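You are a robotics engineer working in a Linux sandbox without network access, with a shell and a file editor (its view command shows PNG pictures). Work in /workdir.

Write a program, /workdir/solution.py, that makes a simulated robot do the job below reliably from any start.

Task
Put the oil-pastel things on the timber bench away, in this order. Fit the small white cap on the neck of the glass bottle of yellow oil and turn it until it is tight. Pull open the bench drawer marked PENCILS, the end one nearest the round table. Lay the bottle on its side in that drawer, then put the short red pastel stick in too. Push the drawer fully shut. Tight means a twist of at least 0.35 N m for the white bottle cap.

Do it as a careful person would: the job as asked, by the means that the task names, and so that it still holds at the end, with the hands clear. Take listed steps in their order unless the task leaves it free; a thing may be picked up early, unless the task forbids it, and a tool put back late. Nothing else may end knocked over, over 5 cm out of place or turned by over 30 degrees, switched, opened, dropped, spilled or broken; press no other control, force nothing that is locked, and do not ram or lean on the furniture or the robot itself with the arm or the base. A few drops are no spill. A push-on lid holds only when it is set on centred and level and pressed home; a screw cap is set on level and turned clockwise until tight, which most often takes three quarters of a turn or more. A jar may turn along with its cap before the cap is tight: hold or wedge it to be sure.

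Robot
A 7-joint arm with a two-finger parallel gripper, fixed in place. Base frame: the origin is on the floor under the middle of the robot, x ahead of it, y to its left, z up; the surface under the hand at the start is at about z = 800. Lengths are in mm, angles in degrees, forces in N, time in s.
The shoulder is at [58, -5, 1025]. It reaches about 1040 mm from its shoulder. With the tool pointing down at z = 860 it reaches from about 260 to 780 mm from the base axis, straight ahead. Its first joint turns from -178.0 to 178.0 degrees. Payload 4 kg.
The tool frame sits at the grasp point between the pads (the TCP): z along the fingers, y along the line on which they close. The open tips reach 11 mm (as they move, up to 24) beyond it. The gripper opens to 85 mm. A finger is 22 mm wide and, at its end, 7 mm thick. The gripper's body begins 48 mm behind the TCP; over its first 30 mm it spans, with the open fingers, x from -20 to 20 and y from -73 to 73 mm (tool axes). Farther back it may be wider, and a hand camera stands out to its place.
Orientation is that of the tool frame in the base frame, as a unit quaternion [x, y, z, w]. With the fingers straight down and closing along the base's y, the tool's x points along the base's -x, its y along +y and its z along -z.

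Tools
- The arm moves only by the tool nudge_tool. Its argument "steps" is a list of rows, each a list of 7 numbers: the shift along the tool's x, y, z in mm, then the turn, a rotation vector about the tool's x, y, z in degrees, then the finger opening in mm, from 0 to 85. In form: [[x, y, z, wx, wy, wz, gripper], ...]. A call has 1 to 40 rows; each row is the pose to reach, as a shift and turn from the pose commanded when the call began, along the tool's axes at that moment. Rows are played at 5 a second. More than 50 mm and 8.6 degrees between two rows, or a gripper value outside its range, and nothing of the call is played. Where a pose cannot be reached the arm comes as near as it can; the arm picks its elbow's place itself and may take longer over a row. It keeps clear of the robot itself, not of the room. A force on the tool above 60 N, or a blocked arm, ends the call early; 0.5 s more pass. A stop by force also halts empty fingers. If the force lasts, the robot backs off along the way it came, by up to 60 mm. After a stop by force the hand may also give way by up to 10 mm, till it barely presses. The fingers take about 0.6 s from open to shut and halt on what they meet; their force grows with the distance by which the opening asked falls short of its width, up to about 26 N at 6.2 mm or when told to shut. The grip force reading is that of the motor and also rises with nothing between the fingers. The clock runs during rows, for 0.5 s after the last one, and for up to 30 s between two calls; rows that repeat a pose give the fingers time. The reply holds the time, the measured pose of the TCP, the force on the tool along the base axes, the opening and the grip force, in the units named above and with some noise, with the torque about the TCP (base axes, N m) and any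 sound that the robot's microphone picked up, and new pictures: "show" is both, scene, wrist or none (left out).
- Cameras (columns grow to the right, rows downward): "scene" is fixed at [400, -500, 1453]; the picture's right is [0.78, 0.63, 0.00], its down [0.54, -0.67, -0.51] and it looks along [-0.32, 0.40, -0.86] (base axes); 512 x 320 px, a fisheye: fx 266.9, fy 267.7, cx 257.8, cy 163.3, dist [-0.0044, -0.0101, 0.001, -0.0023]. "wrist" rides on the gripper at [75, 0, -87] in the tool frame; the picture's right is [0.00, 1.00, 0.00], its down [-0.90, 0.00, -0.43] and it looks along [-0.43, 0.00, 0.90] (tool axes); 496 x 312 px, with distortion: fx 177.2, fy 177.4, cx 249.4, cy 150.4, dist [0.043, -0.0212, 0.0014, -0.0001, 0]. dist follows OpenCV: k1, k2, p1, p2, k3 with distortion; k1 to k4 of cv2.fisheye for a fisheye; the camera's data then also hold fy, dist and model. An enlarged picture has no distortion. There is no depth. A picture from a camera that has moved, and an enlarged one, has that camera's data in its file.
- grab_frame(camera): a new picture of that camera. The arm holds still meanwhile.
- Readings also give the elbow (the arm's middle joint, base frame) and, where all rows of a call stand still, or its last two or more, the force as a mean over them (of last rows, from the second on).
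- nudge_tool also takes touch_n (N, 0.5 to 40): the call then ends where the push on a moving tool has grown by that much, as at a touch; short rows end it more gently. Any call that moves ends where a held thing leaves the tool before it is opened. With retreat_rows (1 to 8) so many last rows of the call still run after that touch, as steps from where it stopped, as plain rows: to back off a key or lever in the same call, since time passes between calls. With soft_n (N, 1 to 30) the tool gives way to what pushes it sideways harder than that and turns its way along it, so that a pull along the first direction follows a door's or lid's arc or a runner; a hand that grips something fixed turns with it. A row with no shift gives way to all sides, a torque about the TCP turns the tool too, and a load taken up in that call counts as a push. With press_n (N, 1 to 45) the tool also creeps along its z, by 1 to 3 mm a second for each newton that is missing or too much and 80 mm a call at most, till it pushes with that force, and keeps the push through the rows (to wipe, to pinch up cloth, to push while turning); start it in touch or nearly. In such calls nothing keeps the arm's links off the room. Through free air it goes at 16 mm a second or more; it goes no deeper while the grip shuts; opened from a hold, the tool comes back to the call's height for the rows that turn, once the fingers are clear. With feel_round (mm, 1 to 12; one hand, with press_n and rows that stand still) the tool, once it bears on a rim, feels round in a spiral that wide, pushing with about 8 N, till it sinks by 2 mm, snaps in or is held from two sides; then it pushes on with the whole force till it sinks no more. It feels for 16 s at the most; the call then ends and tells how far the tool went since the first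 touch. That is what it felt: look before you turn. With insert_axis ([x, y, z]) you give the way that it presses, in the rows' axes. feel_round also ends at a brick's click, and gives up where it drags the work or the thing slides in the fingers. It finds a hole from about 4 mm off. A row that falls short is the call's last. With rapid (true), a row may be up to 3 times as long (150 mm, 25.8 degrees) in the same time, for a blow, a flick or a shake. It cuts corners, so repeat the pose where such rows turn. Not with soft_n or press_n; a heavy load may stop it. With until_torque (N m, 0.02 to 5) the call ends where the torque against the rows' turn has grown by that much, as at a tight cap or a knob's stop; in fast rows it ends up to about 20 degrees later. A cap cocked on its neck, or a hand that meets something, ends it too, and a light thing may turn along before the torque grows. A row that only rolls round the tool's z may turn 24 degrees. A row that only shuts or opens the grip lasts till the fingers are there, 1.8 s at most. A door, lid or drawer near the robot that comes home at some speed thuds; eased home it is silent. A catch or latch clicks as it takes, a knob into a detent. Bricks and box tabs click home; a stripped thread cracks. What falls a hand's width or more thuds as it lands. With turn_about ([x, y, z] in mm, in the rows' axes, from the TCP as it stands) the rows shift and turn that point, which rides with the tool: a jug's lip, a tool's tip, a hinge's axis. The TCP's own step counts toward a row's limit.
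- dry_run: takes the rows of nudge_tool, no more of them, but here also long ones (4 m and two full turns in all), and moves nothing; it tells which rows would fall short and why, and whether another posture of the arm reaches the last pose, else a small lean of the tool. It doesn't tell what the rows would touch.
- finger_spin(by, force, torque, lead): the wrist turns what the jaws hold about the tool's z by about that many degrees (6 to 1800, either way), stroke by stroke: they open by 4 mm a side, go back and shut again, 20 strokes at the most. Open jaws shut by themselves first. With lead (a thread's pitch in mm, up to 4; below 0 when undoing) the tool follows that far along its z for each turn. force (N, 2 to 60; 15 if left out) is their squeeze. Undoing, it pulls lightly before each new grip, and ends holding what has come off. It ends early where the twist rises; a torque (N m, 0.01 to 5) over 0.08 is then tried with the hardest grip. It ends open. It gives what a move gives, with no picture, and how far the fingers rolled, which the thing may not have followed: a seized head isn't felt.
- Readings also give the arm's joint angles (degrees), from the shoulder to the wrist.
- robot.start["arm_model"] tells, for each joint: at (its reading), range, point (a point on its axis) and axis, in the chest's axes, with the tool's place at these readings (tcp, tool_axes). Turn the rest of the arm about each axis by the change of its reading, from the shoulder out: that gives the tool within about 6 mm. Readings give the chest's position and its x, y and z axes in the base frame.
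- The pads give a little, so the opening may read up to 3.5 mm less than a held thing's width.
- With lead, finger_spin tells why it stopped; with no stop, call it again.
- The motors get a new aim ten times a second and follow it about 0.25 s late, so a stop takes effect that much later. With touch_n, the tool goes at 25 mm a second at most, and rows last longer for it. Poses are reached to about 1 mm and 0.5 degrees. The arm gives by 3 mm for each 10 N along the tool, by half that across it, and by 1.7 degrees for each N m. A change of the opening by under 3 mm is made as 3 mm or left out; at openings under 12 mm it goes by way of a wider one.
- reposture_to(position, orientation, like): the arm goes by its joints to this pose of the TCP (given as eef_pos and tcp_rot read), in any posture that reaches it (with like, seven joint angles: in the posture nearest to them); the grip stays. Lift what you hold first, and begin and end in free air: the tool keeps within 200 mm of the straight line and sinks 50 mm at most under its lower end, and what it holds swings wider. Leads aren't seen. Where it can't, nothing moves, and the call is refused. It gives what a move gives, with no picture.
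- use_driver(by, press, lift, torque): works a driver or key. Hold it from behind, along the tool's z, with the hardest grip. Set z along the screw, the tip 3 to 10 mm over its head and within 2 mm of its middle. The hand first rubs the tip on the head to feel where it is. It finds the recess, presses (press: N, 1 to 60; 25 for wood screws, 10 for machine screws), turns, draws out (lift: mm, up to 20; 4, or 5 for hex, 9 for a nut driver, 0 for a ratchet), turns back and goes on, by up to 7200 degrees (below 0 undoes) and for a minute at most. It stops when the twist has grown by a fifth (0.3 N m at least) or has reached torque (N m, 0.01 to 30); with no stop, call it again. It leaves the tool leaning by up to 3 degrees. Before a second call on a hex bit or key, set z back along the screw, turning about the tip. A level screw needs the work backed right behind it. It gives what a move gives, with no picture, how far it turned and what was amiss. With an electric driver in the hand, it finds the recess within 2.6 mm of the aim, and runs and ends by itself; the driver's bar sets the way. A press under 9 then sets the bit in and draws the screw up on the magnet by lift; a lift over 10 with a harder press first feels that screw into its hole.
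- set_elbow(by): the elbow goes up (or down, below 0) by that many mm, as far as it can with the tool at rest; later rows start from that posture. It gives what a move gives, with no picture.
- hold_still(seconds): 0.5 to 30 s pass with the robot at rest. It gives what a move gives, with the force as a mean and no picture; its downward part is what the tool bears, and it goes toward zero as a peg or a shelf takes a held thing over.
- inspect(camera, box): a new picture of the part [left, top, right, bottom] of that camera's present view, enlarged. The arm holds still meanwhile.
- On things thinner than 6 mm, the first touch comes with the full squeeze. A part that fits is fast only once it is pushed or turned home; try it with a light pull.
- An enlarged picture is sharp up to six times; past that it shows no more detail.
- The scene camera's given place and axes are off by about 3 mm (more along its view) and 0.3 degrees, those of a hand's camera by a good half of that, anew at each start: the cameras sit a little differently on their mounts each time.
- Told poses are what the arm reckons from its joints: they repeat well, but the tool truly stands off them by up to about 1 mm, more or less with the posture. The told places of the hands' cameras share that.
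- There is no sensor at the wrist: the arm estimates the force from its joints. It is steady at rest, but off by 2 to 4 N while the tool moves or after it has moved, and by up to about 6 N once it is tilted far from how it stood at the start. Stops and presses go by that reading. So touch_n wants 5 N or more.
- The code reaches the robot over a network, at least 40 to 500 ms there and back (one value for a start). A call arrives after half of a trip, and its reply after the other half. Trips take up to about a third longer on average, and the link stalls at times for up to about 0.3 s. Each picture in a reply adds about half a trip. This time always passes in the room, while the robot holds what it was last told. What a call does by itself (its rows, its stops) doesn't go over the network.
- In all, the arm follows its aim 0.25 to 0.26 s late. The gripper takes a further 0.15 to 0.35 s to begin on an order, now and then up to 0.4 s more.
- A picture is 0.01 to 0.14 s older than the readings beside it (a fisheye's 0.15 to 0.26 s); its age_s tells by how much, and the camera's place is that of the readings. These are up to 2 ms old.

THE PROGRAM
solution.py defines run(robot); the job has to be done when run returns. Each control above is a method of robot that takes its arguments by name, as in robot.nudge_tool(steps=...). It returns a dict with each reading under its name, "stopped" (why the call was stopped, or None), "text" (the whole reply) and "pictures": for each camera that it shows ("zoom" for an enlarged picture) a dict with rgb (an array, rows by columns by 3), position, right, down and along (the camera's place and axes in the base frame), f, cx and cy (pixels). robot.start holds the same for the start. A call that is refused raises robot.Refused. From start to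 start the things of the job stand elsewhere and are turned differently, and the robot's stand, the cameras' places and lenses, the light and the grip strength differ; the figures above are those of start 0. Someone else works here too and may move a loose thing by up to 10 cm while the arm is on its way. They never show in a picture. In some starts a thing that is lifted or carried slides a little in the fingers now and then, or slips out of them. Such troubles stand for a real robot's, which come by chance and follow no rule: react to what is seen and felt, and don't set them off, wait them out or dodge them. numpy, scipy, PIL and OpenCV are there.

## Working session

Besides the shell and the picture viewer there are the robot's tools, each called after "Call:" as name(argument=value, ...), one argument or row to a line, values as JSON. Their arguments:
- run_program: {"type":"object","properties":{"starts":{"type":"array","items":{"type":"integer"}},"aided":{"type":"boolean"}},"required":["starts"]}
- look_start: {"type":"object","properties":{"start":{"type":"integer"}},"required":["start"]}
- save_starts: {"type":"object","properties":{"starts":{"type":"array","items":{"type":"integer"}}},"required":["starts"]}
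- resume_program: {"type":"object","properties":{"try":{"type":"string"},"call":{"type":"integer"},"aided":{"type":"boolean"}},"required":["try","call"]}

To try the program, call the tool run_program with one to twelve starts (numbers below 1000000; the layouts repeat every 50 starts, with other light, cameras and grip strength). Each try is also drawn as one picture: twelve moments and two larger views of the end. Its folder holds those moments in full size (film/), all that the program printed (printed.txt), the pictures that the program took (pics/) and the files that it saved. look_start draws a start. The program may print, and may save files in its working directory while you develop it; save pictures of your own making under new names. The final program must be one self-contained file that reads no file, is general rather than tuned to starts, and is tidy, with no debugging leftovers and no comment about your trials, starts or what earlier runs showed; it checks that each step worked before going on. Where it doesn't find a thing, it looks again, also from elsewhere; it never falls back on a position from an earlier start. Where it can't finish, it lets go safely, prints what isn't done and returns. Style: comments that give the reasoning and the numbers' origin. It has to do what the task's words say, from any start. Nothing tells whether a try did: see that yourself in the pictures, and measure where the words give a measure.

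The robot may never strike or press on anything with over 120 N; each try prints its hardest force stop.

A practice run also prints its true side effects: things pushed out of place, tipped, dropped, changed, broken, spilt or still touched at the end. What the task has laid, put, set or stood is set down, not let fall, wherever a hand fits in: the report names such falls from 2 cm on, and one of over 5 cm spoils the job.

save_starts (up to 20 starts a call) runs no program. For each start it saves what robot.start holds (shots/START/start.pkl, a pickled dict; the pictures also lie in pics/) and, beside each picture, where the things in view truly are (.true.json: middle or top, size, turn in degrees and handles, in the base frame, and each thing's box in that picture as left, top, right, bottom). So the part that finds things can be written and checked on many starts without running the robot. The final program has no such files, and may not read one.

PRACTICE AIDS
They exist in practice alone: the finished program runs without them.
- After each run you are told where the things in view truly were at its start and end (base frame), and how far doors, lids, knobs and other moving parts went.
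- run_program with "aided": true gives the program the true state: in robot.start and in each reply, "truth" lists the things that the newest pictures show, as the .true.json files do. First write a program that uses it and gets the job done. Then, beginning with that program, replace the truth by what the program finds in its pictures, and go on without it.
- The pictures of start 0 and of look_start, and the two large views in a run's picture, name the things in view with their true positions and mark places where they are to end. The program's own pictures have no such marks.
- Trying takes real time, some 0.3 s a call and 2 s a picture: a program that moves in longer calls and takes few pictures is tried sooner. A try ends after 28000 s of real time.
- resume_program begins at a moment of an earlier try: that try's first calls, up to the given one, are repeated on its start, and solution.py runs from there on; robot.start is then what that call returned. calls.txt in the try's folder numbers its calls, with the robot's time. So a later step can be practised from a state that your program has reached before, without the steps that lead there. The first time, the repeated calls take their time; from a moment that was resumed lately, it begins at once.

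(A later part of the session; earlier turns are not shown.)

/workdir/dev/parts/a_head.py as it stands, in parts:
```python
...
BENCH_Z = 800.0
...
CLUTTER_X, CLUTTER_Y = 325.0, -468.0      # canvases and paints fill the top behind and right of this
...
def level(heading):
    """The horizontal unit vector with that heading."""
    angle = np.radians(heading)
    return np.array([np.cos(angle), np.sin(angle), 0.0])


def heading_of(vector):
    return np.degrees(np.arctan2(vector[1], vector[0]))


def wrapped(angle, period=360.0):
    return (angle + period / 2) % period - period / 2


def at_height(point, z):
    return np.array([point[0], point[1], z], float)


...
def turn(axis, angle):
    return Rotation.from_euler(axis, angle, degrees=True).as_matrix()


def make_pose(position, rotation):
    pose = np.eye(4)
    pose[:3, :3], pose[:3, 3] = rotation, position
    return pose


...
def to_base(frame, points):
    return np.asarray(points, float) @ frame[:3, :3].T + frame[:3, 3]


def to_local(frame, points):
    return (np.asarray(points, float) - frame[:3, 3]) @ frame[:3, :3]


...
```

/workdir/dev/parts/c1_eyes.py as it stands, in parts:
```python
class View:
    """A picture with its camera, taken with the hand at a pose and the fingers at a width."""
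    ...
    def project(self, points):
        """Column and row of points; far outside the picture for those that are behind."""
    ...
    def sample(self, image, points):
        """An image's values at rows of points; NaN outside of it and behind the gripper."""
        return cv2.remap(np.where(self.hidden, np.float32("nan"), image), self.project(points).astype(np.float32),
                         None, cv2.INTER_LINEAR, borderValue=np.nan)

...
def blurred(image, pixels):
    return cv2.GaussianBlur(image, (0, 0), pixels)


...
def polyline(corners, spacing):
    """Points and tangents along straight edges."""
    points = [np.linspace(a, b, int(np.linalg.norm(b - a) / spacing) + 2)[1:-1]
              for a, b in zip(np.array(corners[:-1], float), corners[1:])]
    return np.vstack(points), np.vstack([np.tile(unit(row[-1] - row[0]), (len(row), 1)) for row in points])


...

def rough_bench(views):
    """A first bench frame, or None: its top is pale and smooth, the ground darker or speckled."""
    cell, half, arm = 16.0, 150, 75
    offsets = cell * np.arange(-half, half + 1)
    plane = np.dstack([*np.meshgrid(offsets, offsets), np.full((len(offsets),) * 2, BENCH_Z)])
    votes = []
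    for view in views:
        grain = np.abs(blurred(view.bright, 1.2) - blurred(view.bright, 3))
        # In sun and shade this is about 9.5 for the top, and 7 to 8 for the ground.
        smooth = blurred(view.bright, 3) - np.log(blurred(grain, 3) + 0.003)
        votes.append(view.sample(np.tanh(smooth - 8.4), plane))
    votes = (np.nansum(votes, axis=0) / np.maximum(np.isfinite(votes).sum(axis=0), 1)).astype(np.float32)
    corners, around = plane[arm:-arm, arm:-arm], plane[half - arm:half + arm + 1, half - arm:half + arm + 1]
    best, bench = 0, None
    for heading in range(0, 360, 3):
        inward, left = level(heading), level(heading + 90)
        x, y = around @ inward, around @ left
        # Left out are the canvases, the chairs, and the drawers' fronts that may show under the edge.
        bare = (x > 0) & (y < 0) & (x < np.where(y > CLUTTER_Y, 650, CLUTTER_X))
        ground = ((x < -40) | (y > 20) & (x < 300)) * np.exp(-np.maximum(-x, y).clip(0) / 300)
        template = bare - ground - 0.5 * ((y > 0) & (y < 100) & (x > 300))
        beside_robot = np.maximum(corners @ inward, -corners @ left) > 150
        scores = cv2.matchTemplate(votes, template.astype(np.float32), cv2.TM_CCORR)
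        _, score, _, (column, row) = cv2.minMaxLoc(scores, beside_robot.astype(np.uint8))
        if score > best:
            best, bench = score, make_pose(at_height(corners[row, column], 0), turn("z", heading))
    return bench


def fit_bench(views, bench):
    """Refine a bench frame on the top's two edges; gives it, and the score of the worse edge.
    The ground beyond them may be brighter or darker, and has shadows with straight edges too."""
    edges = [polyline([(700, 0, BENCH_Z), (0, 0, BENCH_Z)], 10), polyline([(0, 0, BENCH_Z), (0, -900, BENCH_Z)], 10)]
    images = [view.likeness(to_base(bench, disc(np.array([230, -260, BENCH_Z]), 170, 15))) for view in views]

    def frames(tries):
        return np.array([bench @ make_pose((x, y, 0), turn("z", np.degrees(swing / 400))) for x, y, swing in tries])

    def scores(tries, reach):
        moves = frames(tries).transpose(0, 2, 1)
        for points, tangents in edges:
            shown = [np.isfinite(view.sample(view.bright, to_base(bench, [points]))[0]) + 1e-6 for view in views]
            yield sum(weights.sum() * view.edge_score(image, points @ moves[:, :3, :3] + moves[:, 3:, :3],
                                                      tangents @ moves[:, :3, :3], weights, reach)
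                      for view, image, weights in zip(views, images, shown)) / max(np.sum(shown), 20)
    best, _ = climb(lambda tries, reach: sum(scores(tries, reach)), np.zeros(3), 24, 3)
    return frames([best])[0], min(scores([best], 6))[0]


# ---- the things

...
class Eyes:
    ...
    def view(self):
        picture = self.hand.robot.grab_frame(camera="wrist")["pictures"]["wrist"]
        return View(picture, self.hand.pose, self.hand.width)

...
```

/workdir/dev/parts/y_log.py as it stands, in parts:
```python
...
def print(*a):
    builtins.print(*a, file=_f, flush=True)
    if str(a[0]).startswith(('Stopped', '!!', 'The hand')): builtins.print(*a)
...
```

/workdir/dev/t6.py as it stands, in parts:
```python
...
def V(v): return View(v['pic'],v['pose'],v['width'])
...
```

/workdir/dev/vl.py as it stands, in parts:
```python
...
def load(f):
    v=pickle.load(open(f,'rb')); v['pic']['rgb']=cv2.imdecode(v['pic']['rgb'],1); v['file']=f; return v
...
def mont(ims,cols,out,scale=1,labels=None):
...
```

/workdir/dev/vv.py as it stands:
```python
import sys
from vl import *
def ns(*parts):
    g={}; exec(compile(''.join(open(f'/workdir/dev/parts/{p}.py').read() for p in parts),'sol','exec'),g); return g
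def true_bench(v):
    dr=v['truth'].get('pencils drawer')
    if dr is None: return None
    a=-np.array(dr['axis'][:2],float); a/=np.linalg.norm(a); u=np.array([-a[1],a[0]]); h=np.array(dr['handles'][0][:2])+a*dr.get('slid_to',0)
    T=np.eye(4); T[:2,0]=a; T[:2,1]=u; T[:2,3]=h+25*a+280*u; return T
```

View /workdir/runs/042_start289/film.png

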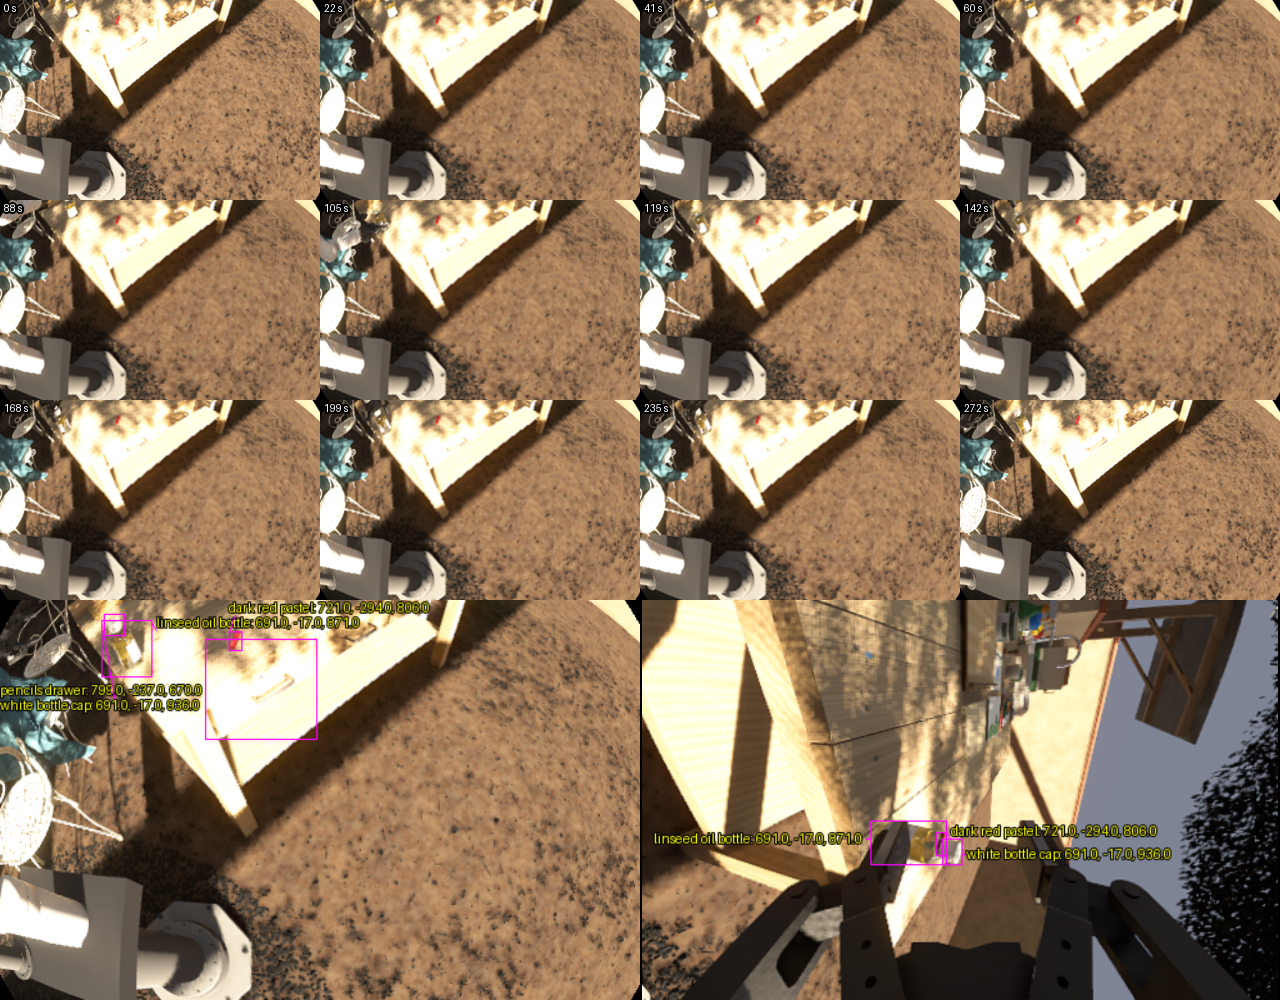

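```bash
cd /workdir/dev; cat t32.py; python t32.py 042_start289; grep -h BENCH ../runs/036_start189/log.txt ../runs/030_start139/log.txt; head -12 ../runs/042_start289/log.txt | cut -c1-150
```

```text
from t6 import *
import sys
fs=sorted(glob.glob(f'/workdir/runs/{sys.argv[1]}/v*_find_bench.pkl')); ims=[]
b0=load(glob.glob(f'/workdir/runs/{sys.argv[1]}/v*_need.pkl')[0])['bench']; b1=load(sorted(glob.glob(f'/workdir/runs/{sys.argv[1]}/v*_find_handle.pkl'))[-1])['bench']
for f in fs:
    v=load(f); w=V(v); im=cv2.resize(v['pic']['rgb'],None,fx=1.5,fy=1.5)
    for b,c in ((b0,(255,0,0)),(b1,(0,255,0))):
        for p in w.project(to_base(b,polyline([(700,0,800),(0,0,800),(0,-900,800)],30)[0]))*1.5: cv2.circle(im,tuple(p.astype(int)),1,c,-1)
    ims.append(im)
mont(ims,2,'/workdir/view/m.png',1)
  BENCH [ 458.8 -172.7] 45.0 0.72
  BENCH [ 459.8 -173.8] 45.0 0.8
  BENCH [ 470.5 -156.8] 44.8 0.26
  BENCH [ 459.8 -173.7] 45.0 0.8
1 t7 reposture<travel<travel<find_bench p [290.0, -398.6, 1199.4] F [1.2, -0.2, 0.3] M [0.06, 0.12, -0.28] w 85.2 0.0 j [-59, -4, 1, 92, 0, 58, 0] 
2 PIC view<find_bench
3 t11 reposture<travel<travel<find_bench p [519.9, 0.5, 1200.3] F [-0.1, -1.9, 1.2] M [0.28, 0.1, 0.1] w 85.2 0.1 j [-9, -3, -8, 91, -1, 58, 1] 
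4 PIC view<find_bench
5 t16 reposture<travel<travel<find_bench p [289.5, 398.2, 1200.1] F [1.8, -0.9, 0.7] M [0.22, 0.36, 0.11] w 85.2 0.0 j [53, -4, -6, 91, 0, 58, 1] 
6 PIC view<find_bench
  BENCH [967.7 332.7] -45.9 0.31
7 t20 reposture<travel<travel<look_from_above<find_bench p [748.2, -32.8, 1166.6] F [1.7, 0.6, 1.5] M [-0.1, 0.48, -0.34] w 85.2 0.1 j [-2, 31, 1, 51,
8 PIC view<find_bench
  BENCH [966.7 331.7] -45.0 0.45
9 t22 reposture<travel<travel<look_from_above<need<cap_bottle p [752.4, -33.8, 1166.4] F [0.8, 0.1, 0.8] M [-0.13, 0.23, -0.2] w 85.2 0.0 j [-2, 32, 1
10 PIC view<need<cap_bottleTraceback (most recent call last):
  File "/workdir/dev/t32.py", line 4, in <module>
    b0=load(glob.glob(f'/workdir/runs/{sys.argv[1]}/v*_need.pkl')[0])['bench']; b1=load(sorted(glob.glob(f'/workdir/runs/{sys.argv[1]}/v*_find_handle.pkl'))[-1])['bench']
                                                                                        ~~~~~~~~~~~~~~~~~~~~~~~~~~~~~~~~~~~~~~~~~~~~~~~~~~~~~~~~~~~~~~~~~~~~^^^^
IndexError: list index out of range
```

View /workdir/view/m.png

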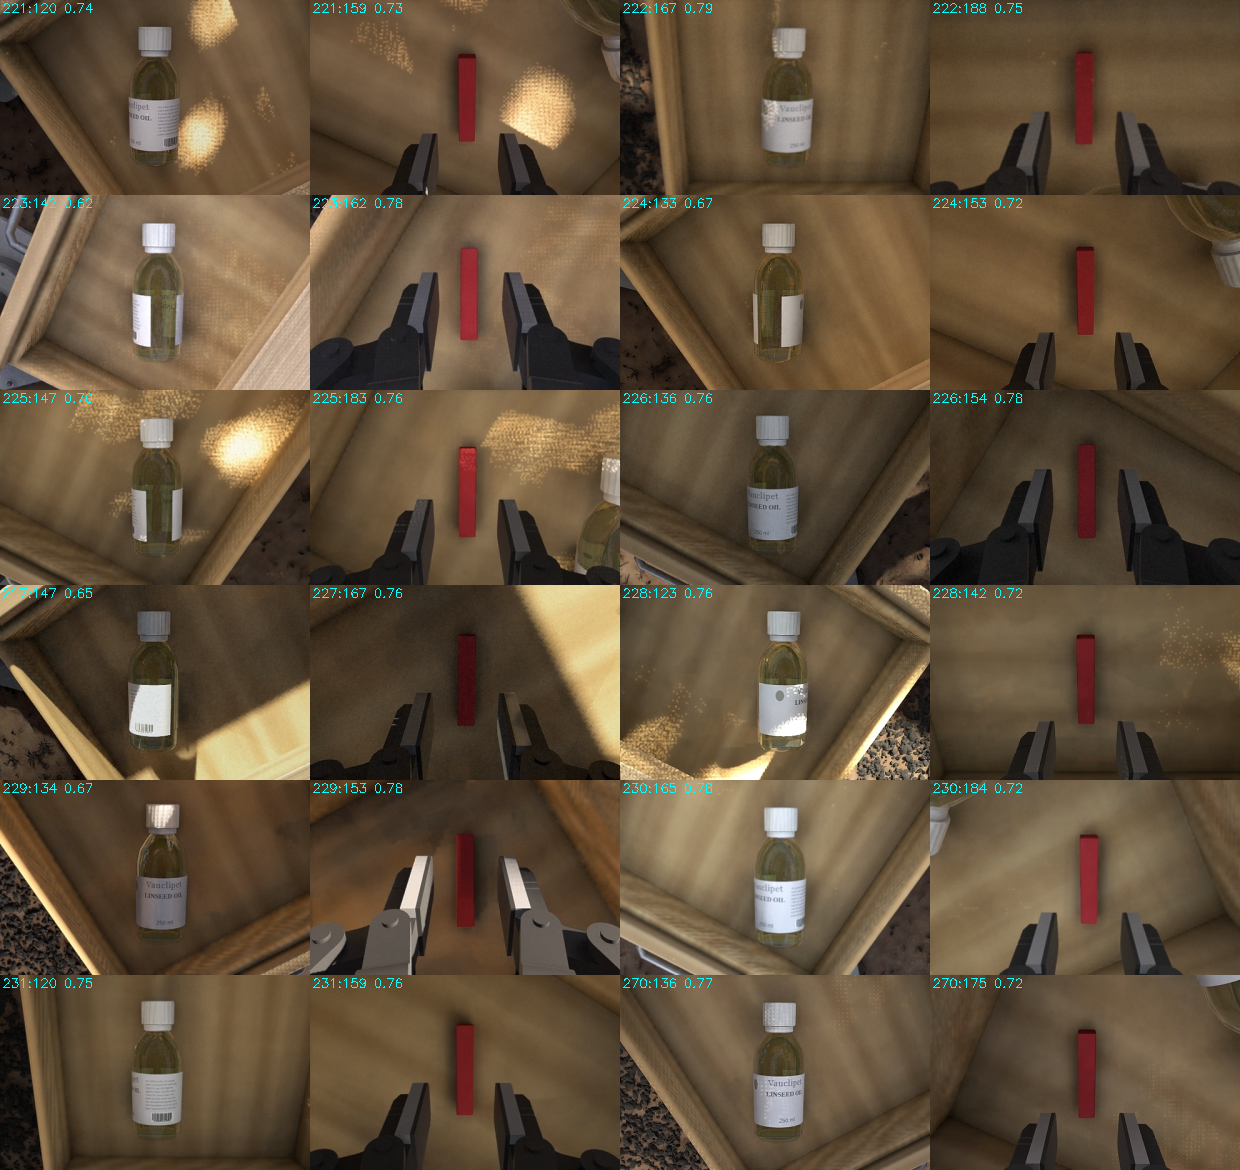

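```bash
cd /workdir/dev; python - <<'E'
from t6 import *
fs=sorted(glob.glob('/workdir/runs/042_start289/v*_find_bench.pkl')); ims=[]
b0=load(glob.glob('/workdir/runs/042_start289/v*_need.pkl')[0])['bench']; b1=make_pose((459.8,-173.8,0),turn('z',45))
for f in fs:
    v=load(f); w=V(v); im=cv2.resize(v['pic']['rgb'],None,fx=1.4,fy=1.4)
    for b,c in ((b0,(255,0,0)),(b1,(0,255,0))):
        for p in w.project(to_base(b,polyline([(700,0,800),(0,0,800),(0,-900,800)],30)[0]))*1.4: cv2.circle(im,tuple(p.astype(int)),1,c,-1)
    ims.append(im)
mont(ims,2,'/workdir/view/m.png',1)
E
```

```text
(no output)
```

View /workdir/view/m.png

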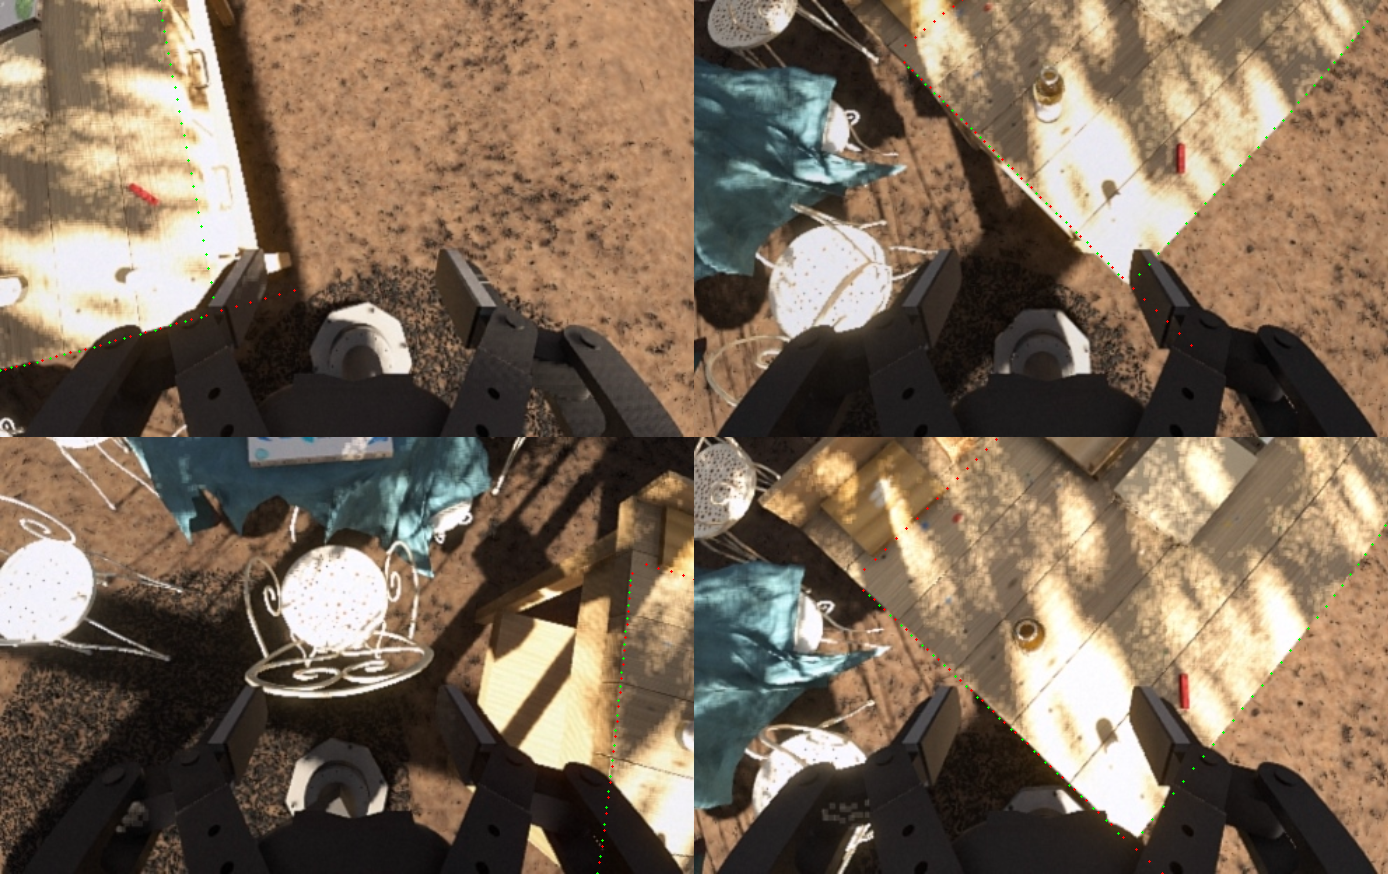

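```bash
cd /workdir/dev; cat > bd.py <<'E'
from t6 import *
import collections,os
def frames():
    F=collections.defaultdict(list)
    for d in sorted(glob.glob('/workdir/runs/02[6-9]_*')+glob.glob('/workdir/runs/0[3-9]*')):
        hs=sorted(glob.glob(d+'/v*_find_handle.pkl'))
        if len(hs)>=2:
            B=load(hs[-1])['bench']; F[int(d.split('start')[1])%50].append((B[0,3],B[1,3],heading_of(B[:3,0])))
    return {k:make_pose((*np.median(v,0)[:2],0),turn('z',np.round(np.median(v,0)[2]/45)*45)) for k,v in F.items()},F
if os.path.exists('/tmp/frames.pkl'): FR=pickle.load(open('/tmp/frames.pkl','rb'))
else:
    FR,F=frames(); pickle.dump(FR,open('/tmp/frames.pkl','wb')); print(len(FR),max(np.ptp(v,axis=0)[:2].max() for v in F.values()),sorted({round(x[2]) for v in F.values() for x in v}))
def cases():
    seen=set()
    for d in sorted(glob.glob('/workdir/runs/02[6-9]_*')+glob.glob('/workdir/runs/0[3-9]*'))[::-1]:
        s=int(d.split('start')[1]); fs=sorted(glob.glob(d+'/v*_find_bench.pkl'))
        if len(fs)<3 or s in seen or s%50 not in FR: continue
        seen.add(s); yield s,fs,FR[s%50]
def err(B,b): return round(float(np.abs([to_local(B,to_base(b,(0,-283,0)))[0],to_local(B,to_base(b,(200,0,0)))[1]]).max()),1), round(float(wrapped(heading_of(b[:3,0])-heading_of(B[:3,0]))),1)
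E
python - <<'E'
from bd import *
C=list(cases()); print(len(C))
# seam profile
xs=np.arange(-20,870,1.0); ys=np.arange(-460,-20,4.0); P=[]
ims=[]
for s,fs,B in C:
    v=load(fs[-1]); w=V(v)
    if s==289: continue
    b,_=fit_bench([w],B)
    pts=to_base(b,np.dstack([*np.meshgrid(xs,ys),np.full((len(ys),len(xs)),800.)]))
    o=w.sample(w.bright,pts); r=(o[:,:-8]+o[:,8:])/2-o[:,4:-4]
    P.append(np.nanmean(r/(np.abs(r)+0.05),0))
P=np.array(P); m=np.nanmean(P,0)
for i in range(5,len(m)-5):
    if m[i]==np.nanmax(m[i-5:i+6]) and m[i]>0.08: print(xs[i+4],round(m[i],2),np.nanpercentile(np.nanmax(P[:,i-4:i+5],1),[0,5,50]).round(2),end=' | ')
for s,fs,B in [c for c in C if c[0] in (289,162,179,188,216,208)]:
    pts=to_base(B,np.dstack([*np.meshgrid(np.arange(-400,1000,4.),np.arange(400,-1100,-4.)),np.full((375,350),800.)]))
    os_=[]
    for f in fs[:3]:
        v=load(f); w=V(v); os_.append(np.dstack([w.sample(v['pic']['rgb'][...,k].astype(np.float32),pts) for k in range(3)]))
    ims.append(np.nan_to_num(np.nanmean(os_,0)).astype(np.uint8))
mont(ims,3,'/workdir/view/m.png',1)
E
```

```text
40 14.837223110919581 [-90, -46, -45, -44, -1, 0, 45, 90]
122
-3.0 0.66 [-0.09  0.49  0.76] | 18.0 0.25 [0.08 0.17 0.27] | 28.0 0.1 [-0.05  0.01  0.15] | 38.0 0.21 [0.08 0.13 0.25] | 48.0 0.18 [0.03 0.12 0.21] | 68.0 0.25 [0.06 0.18 0.3 ] | 77.0 0.29 [0.15 0.2  0.34] | 90.0 0.26 [0.15 0.19 0.31] | 103.0 0.1 [0.02 0.06 0.13] | 112.0 0.18 [0.05 0.13 0.22] | 123.0 0.18 [0.07 0.12 0.22] | 138.0 0.09 [-0.02  0.02  0.12] | 149.0 0.67 [0.56 0.59 0.75] | 167.0 0.18 [0.09 0.13 0.21] | 187.0 0.2 [0.14 0.17 0.24] | 199.0 0.19 [0.1  0.14 0.24] | 217.0 0.2 [0.12 0.17 0.27] | 233.0 0.09 [-0.02  0.06  0.12] | 257.0 0.11 [0.02 0.07 0.13] | 270.0 0.11 [0.04 0.08 0.14] | 285.0 0.16 [0.08 0.12 0.21] | 300.0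 0.52 [0.48 0.54 0.7 ] | 349.0 0.09 [0.06 0.08 0.12] | 389.0 0.09 [-0.01  0.07  0.13] | 412.0 0.13 [0.04 0.1  0.2 ] | 422.0 0.14 [0.04 0.12 0.2 ] | 449.0 0.35 [-0.    0.45  0.6 ] | 509.0 0.09 [0.01 0.11 0.21] | 524.0 0.14 [0.01 0.1  0.2 ] | 552.0 0.18 [-0.05  0.12  0.33] | 574.0 0.14 [-0.04  0.14  0.26] | 599.0 0.21 [0.06 0.19 0.58] | 723.0 0.1 [-0.01  0.11  0.29] | <stdin>:12: RuntimeWarning: Mean of empty slice
<stdin>:15: RuntimeWarning: All-NaN slice encountered
<stdin>:21: RuntimeWarning: Mean of empty slice
```

View /workdir/view/m.png

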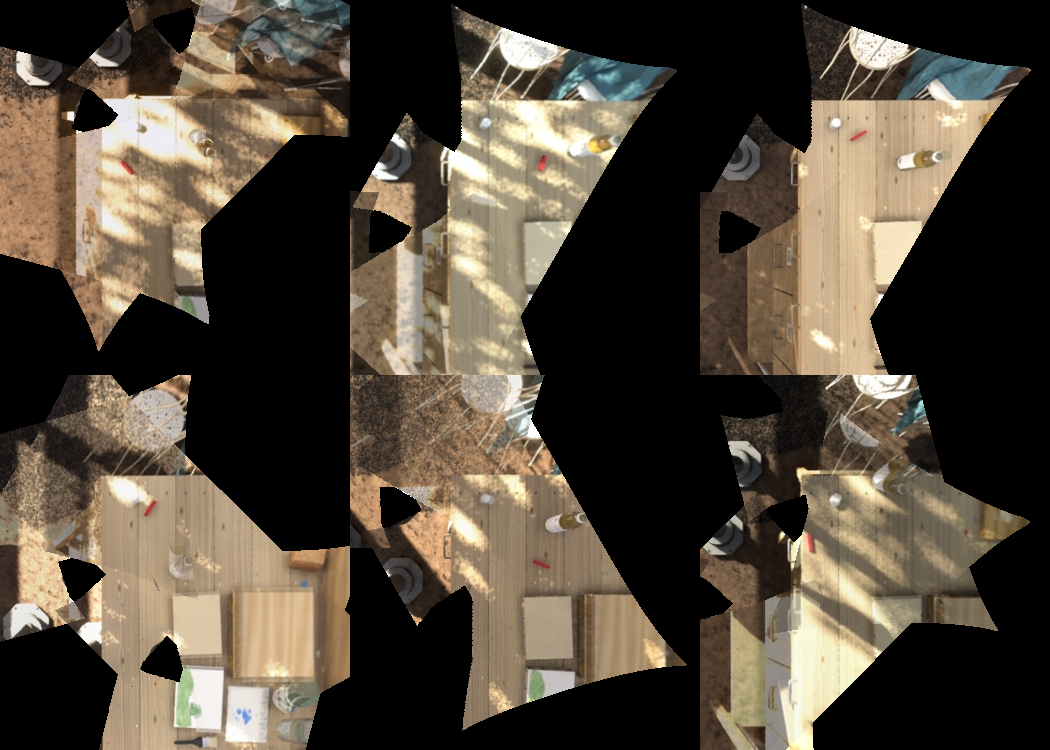

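```bash
cd /workdir/dev; cat > t38.py <<'E'
from bd import *
import time,sys
def top_view(views, images, cell, half):
    offsets = cell * np.arange(-half, half + 1)
    plane = np.dstack([*np.meshgrid(offsets, offsets), np.full((len(offsets),) * 2, BENCH_Z)])
    layers = [view.sample(image, plane) for view, image in zip(views, images)]
    return plane, (np.nansum(layers, axis=0) / np.maximum(np.isfinite(layers).sum(axis=0), 1)).astype(np.float32)
def seams(views,eps,pw):
    cell, half = 3.0, 450
    _, dark = top_view(views, [np.tanh((blurred(v.bright, 2) - v.bright)/eps) for v in views], cell, half)
    hs=np.arange(0,180,0.5); out=[]
    for h in hs:
        p = cv2.warpAffine(dark, cv2.getRotationMatrix2D((half, half), h, 1), dark.shape).sum(axis=0)[:-1]
        r = (p - np.maximum(np.roll(p, 2), np.roll(p, -2))).clip(0)**pw
        f = r.reshape(-1, 50).sum(axis=0)
        out.append(f+0.5*(np.roll(f,1)+np.roll(f,-1)))
    return hs,np.array(out)
R={}
for s,fs,B in list(cases())[int(sys.argv[1])::2]:
    views=[V(load(f)) for f in fs[:3]]
    for eps,pw in ((0.05,1),(0.1,1),(0.05,0.5)):
        t=time.time(); hs,o=seams(views,eps,pw); t=time.time()-t
        dh=np.abs(wrapped(hs-heading_of(B[:3,0]),180))
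        i,j=np.unravel_index(o.argmax(),o.shape)
        ph=wrapped(3.0*j-B[:3,3]@level(hs[i]),150)
        R.setdefault((eps,pw),[]).append((round(float(o[dh<=1].max()/o[dh>4].max()),2),s,float(dh[i]),round(float(ph))))
for k,r in R.items(): r.sort(); print(k,r[:5],'median',r[len(r)//2][0],'phase',max(abs(x[3]) for x in r),[x for x in r if x[1]==289],round(t,1))
E
export OMP_NUM_THREADS=1; python t38.py 0 & python t38.py 1; wait
```

```text
(0.05, 1) [(1.34, 7, 0.0, 4), (1.37, 12, 0.5, 12), (1.37, 134, 0.0, -3), (1.54, 189, 0.0, 3), (1.68, 402665, 0.0, -2)] median 2.9 phase 16 [] 1.5
(0.1, 1) [(1.12, 12, 0.5, 12), (1.14, 134, 0.0, -3), (1.25, 189, 0.0, 3), (1.35, 7, 0.0, 1), (1.45, 131, 0.4999999999999858, 8)] median 2.58 phase 13 [] 1.5
(0.05, 0.5) [(0.88, 7, 88.0, 4), (0.92, 169, 67.5, 44), (0.98, 205, 81.0, -23), (1.01, 402665, 0.0, -2), (1.05, 219, 0.0, 6)] median 1.39 phase 68 [] 1.5
(0.05, 1) [(1.1, 133, 1.5, 20), (1.13, 5253, 0.5, -56), (1.33, 222, 0.0, 6), (1.58, 164, 0.0, 5), (1.62, 168, 0.0, 3)] median 2.94 phase 56 [(1.93, 289, 0.0, 0)] 1.0
(0.1, 1) [(1.0, 133, 1.5, 20), (1.02, 222, 0.0, 6), (1.08, 5253, 0.5, -56), (1.32, 164, 0.5, 3), (1.41, 168, 0.0, 3)] median 2.73 phase 56 [(1.89, 289, 0.0, 0)] 1.0
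(0.05, 0.5) [(0.84, 5253, 59.5, -67), (0.9, 222, 87.0, 8), (1.0, 10, 0.0, -1), (1.02, 133, 1.5, 20), (1.03, 168, 0.0, 3)] median 1.44 phase 67 [(1.1, 289, 0.0, 0)] 1.0
```

```bash
cd /workdir/dev; python - <<'E'
p='/workdir/dev/parts/c1_eyes.py'
s=open(p).read()
a=s.index('def rough_bench(views):'); b=s.index('# ---- the things')
new='''def rough_benches(views, count=3):
    """The likeliest few bench frames, each turned differently: its top is pale and smooth, the ground
    mostly darker or speckled."""
    cell, half, arm = 16.0, 150, 75
    offsets = cell * np.arange(-half, half + 1)
    plane = np.dstack([*np.meshgrid(offsets, offsets), np.full((len(offsets),) * 2, BENCH_Z)])
    votes = []
    for view in views:
        grain = np.abs(blurred(view.bright, 1.2) - blurred(view.bright, 3))
        # In sun and shade this is about 9.5 for the top, and 7 to 8 for the ground.
        smooth = blurred(view.bright, 3) - np.log(blurred(grain, 3) + 0.003)
        votes.append(view.sample(np.tanh(smooth - 8.4), plane))
    votes = (np.nansum(votes, axis=0) / np.maximum(np.isfinite(votes).sum(axis=0), 1)).astype(np.float32)
    corners, around = plane[arm:-arm, arm:-arm], plane[half - arm:half + arm + 1, half - arm:half + arm + 1]
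    matches = []
    for heading in range(0, 360, 3):
        inward, left = level(heading), level(heading + 90)
        x, y = around @ inward, around @ left
        # Left out are the canvases, the chairs, and the drawers' fronts that may show under the edge.
        bare = (x > 0) & (y < 0) & (x < np.where(y > CLUTTER_Y, 650, CLUTTER_X))
        ground = ((x < -40) | (y > 20) & (x < 300)) * np.exp(-np.maximum(-x, y).clip(0) / 300)
        template = bare - ground - 0.5 * ((y > 0) & (y < 100) & (x > 300))
        beside_robot = np.maximum(corners @ inward, -corners @ left) > 150
        scores = cv2.matchTemplate(votes, template.astype(np.float32), cv2.TM_CCORR)
        _, score, _, (column, row) = cv2.minMaxLoc(scores, beside_robot.astype(np.uint8))
        matches.append((score, heading, at_height(corners[row, column], 0)))
    found = []
    for _ in range(count):
        score, heading, corner = max(matches, key=lambda match: match[0])
        found.append((make_pose(corner, turn("z", heading)), score))
        matches = [match for match in matches if abs(wrapped(match[1] - heading)) > 45]
    return found


'''+s[s.index('def fit_bench(views, bench):'):b]
open(p,'w').write(s[:a]+new+s[b:])
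E
cat > t39.py <<'E'
from bd import *
import sys
R=[]
for s,fs,B in list(cases())[int(sys.argv[1])::2]:
    views=[V(load(f)) for f in fs[:3]]; row=[]
    for b,sc in rough_benches(views,4):
        f,q=fit_bench(views,b); row.append((round(sc),round(float(q),2),err(B,b),err(B,f)))
    R.append((s,row))
pickle.dump(R,open(f'/tmp/r39_{sys.argv[1]}.pkl','wb'))
E
export OMP_NUM_THREADS=1; python t39.py 0 & python t39.py 1; wait; python - <<'E'
import pickle,numpy as np
R=pickle.load(open('/tmp/r39_0.pkl','rb'))+pickle.load(open('/tmp/r39_1.pkl','rb'))
o=[];o2=[]
for s,row in R:
    t=[r for r in row if r[3][0]<70 and abs(r[3][1])<10]; f=[r for r in row if r not in t]
    if not t: print('missing',s,row); continue
    o.append((round(t[0][0]/max(max(r[0] for r in f),1),2),s)); o2.append((round(t[0][1]-max(r[1] for r in f),2),s,t[0][1]))
print(sorted(o)[:10]); print(sorted(o2)[:10]); print([r for r in R if r[0]==289]); print(np.percentile([r[2][0] for s,row in R for r in row[:2] if r[3][0]<70 and abs(r[3][1])<10],[50,90,100]))
E
```

```text
missing 289 [(963, 0.29, (461.5, -81.0), (438.6, -90.9)), (898, 0.0, (1049.4, 42.0), (717.2, 16.2)), (765, 0.0, (594.4, -21.0), (306.7, -46.8)), (726, 0.0, (1189.3, 156.0), (1351.9, 130.2))]
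missing 162 [(1458, 0.12, (43.4, -9.0), (67.2, -14.2)), (790, 0.05, (588.9, 39.0), (567.9, 36.0)), (731, 0.0, (294.0, -162.0), (523.4, 172.2)), (699, 0.0, (1058.1, 87.0), (1129.5, 88.3))]
missing 167 [(1366, 0.13, (281.1, 6.0), (377.8, -0.4)), (841, 0.0, (565.7, -159.0), (313.2, 175.2)), (745, 0.11, (838.0, 90.0), (842.5, 89.8)), (651, 0.11, (736.5, -111.0), (739.8, -114.7))]
[(1.06, 179), (1.11, 139), (1.12, 164), (1.12, 213), (1.13, 216), (1.13, 220), (1.14, 22), (1.14, 214), (1.15, 227), (1.16, 14)]
[(0.07, 134, 0.26), (0.08, 164, 0.49), (0.09, 213, 0.47), (0.12, 9, 0.36), (0.15, 284, 0.28), (0.23, 201, 0.59), (0.23, 226, 0.6), (0.23, 5253, 0.4), (0.24, 151, 0.59), (0.25, 5, 0.62)]
[(289, [(963, 0.29, (461.5, -81.0), (438.6, -90.9)), (898, 0.0, (1049.4, 42.0), (717.2, 16.2)), (765, 0.0, (594.4, -21.0), (306.7, -46.8)), (726, 0.0, (1189.3, 156.0), (1351.9, 130.2))])]
[29.2  44.14 53.5 ]
```

```bash
cd /workdir/dev; cp old/parts_040/c1_eyes.py parts/c1_eyes.py; cat > t40.py <<'E'
from bd import *
import sys
def mosaic(views, images, plane):
    layers = [view.sample(image, plane) for view, image in zip(views, images)]
    return (np.nansum(layers, axis=0) / np.maximum(np.isfinite(layers).sum(axis=0), 1)).astype(np.float32)
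def grid(cell,half,heading=0):
    o = cell * np.arange(-half, half + 1)
    return np.dstack([*np.meshgrid(o, o), np.full((len(o),) * 2, BENCH_Z)]) @ turn('z',heading).T
def heading_by_seams(views):
    dark = mosaic(views, [np.tanh((blurred(v.bright, 2) - v.bright)/0.05) for v in views], grid(3.0,450))
    def comb(h):
        p = cv2.warpAffine(dark, cv2.getRotationMatrix2D((450, 450), h, 1), dark.shape).sum(axis=0)[:-1]
        f = (p - np.maximum(np.roll(p, 2), np.roll(p, -2))).clip(0).reshape(-1, 50).sum(axis=0)
        return (f+0.5*(np.roll(f,1)+np.roll(f,-1))).max()
    return max(np.arange(0,180,0.5),key=comb)
CELL,HALF,ARM=5.0,420,180
def feats(views,heading):
    plane=grid(CELL,HALF,heading); X,Y=level(heading),level(heading+90)
    def mean(L): return (np.nansum(L,0)/np.maximum(np.isfinite(L).sum(0),1)).astype(np.float32)
    S=[];EX=[];EY=[];R=[];LX=[];LY=[]
    for v in views:
        grain = np.abs(blurred(v.bright, 1.2) - blurred(v.bright, 3))
        smooth = blurred(v.bright, 3) - np.log(blurred(grain, 3) + 0.003)
        S.append(v.sample(np.tanh(smooth-8.4),plane))
        pale=v.sample(blurred(v.pale,1),plane)
        EX.append(np.tanh((np.roll(pale,-2,1)-np.roll(pale,2,1))/0.4)); EY.append(np.tanh((np.roll(pale,2,0)-np.roll(pale,-2,0))/0.4))
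        b=cv2.blur(v.sample(v.bright,plane),(1,1)); b=(b+np.roll(b,1,0)+np.roll(b,-1,0))/3
        R.append(np.tanh((np.minimum(np.roll(b,1,1),np.roll(b,-1,1))-b).clip(0)/0.05))
    S,EX,EY,R=map(mean,(S,EX,EY,R))
    R=R-cv2.blur(R,(15,1)); R=R+np.roll(R,1,1)*.5+np.roll(R,-1,1)*.5
    x,y=np.meshgrid(*[CELL*np.arange(-ARM,ARM+1)]*2)
    bare = (x > 0) & (y < 0) & (x < np.where(y > CLUTTER_Y, 650, CLUTTER_X))
    ground = ((x < -40) | (y > 20) & (x < 300)) * np.exp(-np.maximum(-x, y).clip(0) / 300)
    T=[bare - ground - 0.5 * ((y > 0) & (y < 100) & (x > 300)),(x==0)&(y<0),(y==0)&(x>0),bare&(x%150==0)]
    out=[cv2.matchTemplate(F,(t/np.clip(t,0,None).sum()).astype(np.float32),cv2.TM_CCORR) for F,t in zip((S,EX,EY,R),[t.astype(float) for t in T])]
    c=plane[ARM:-ARM,ARM:-ARM]
    return np.array(out),c,np.maximum(c@X,-c@Y)>150
_init=View.__init__
def init(s,p,*a):
    _init(s,p,*a); red,green,blue=np.log(np.moveaxis(p["rgb"], 2, 0).astype(np.float32) + 12); s.pale=green+6*np.minimum(green-red,-0.03)
View.__init__=init
if __name__=='__main__':
  D=[]
  for s,fs,B in list(cases())[int(sys.argv[1])::2]:
    views=[V(load(f)) for f in fs[:3]]; h=heading_by_seams(views); Fs=[];ds=[]
    for hh in (h,h+180):
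        F,c,m=feats(views,hh); d=np.linalg.norm((c-B[:3,3])[...,:2],axis=-1)+1000*(abs(wrapped(hh-heading_of(B[:3,0])))>10)
        keep=m&((F[0]+F[1]+F[2]+F[3]>np.percentile(F.sum(0)[m],95))|(d<25))
        Fs.append(F[:,keep]); ds.append(d[keep])
    D.append((s,np.hstack(Fs).astype(np.float32),np.concatenate(ds)))
  pickle.dump(D,open(f'/tmp/d40_{sys.argv[1]}.pkl','wb'))
E
export OMP_NUM_THREADS=1; time (python t40.py 0 & python t40.py 1; wait); cat > t41.py <<'E'
import pickle,numpy as np
D=pickle.load(open('/tmp/d40_0.pkl','rb'))+pickle.load(open('/tmp/d40_1.pkl','rb'))
for w in ((1,0,0,0),(0,1,1,0),(1,1,1,0),(1,1,1,1),(1,1,1,2),(1,0.5,0.5,2),(1,0.5,1,3),(0.5,1,1,3),(1,0.3,0.5,1),(1,0,0.5,2)):
    o=[]
    for s,F,d in D:
        sc=np.array(w)@F; o.append((round(float(sc[d<50].max()/sc[d>=90].max()),2),s,round(d[sc.argmax()])))
    o.sort(); print(w,o[:6],'med',o[len(o)//2][0],'err',np.percentile([x[2] for x in o],[50,90,100]))
print(np.median([F[:,d<25][:,F[:,d<25].sum(0).argmax()] for s,F,d in D],0))
E
python t41.py
```

```text
(1, 0, 0, 0) [(0.84, 8, 283), (0.84, 289, 1602), (0.91, 166, 258), (1.02, 167, 37), (1.02, 206, 49), (1.02, 221, 53)] med 1.07 err [  31.5   52.  1602. ]
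(0, 1, 1, 0) [(0.67, 159, 472), (0.72, 209, 477), (0.84, 284, 76), (0.87, 8, 482), (0.88, 134, 240), (0.89, 166, 478)] med 1.26 err [   7.   144.7 2481. ]
(1, 1, 1, 0) [(0.94, 8, 482), (0.95, 159, 472), (0.95, 166, 478), (1.0, 209, 21), (1.02, 284, 61), (1.05, 139, 10)] med 1.3 err [  7.   16.9 482. ]
(1, 1, 1, 1) [(0.94, 8, 482), (0.95, 159, 472), (0.95, 166, 478), (1.0, 209, 21), (1.02, 284, 61), (1.05, 139, 10)] med 1.3 err [  7.   16.9 482. ]
(1, 1, 1, 2) [(0.94, 8, 482), (0.95, 159, 472), (0.95, 166, 478), (1.0, 209, 21), (1.02, 284, 61), (1.05, 139, 10)] med 1.3 err [  7.   16.9 482. ]
(1, 0.5, 0.5, 2) [(0.91, 8, 297), (0.96, 166, 193), (1.06, 228, 39), (1.06, 284, 61), (1.09, 167, 3), (1.1, 139, 10)] med 1.25 err [  7.  16. 297.]
(1, 0.5, 1, 3) [(1.0, 8, 482), (1.03, 166, 3), (1.1, 162, 45), (1.11, 139, 10), (1.11, 155, 11), (1.11, 228, 39)] med 1.31 err [  7.   14.9 482. ]
(0.5, 1, 1, 3) [(0.83, 159, 472), (0.89, 209, 477), (0.91, 8, 482), (0.92, 166, 478), (0.97, 284, 76), (1.0, 139, 10)] med 1.3 err [  7.   18.8 482. ]
(1, 0.3, 0.5, 1) [(0.94, 8, 297), (0.99, 166, 193), (1.08, 162, 36), (1.08, 228, 2), (1.12, 167, 3), (1.12, 284, 61)] med 1.25 err [  7.  16. 297.]
(1, 0, 0.5, 2) [(1.01, 8, 18), (1.02, 162, 24), (1.05, 228, 21), (1.06, 23, 41), (1.06, 127, 22), (1.06, 203, 7)] med 1.11 err [18. 29. 42.]
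[0.9379473 0.691483  0.5267898 0.       ]
real	3m10.002s
user	5m53.543s
sys	0m17.307s
```

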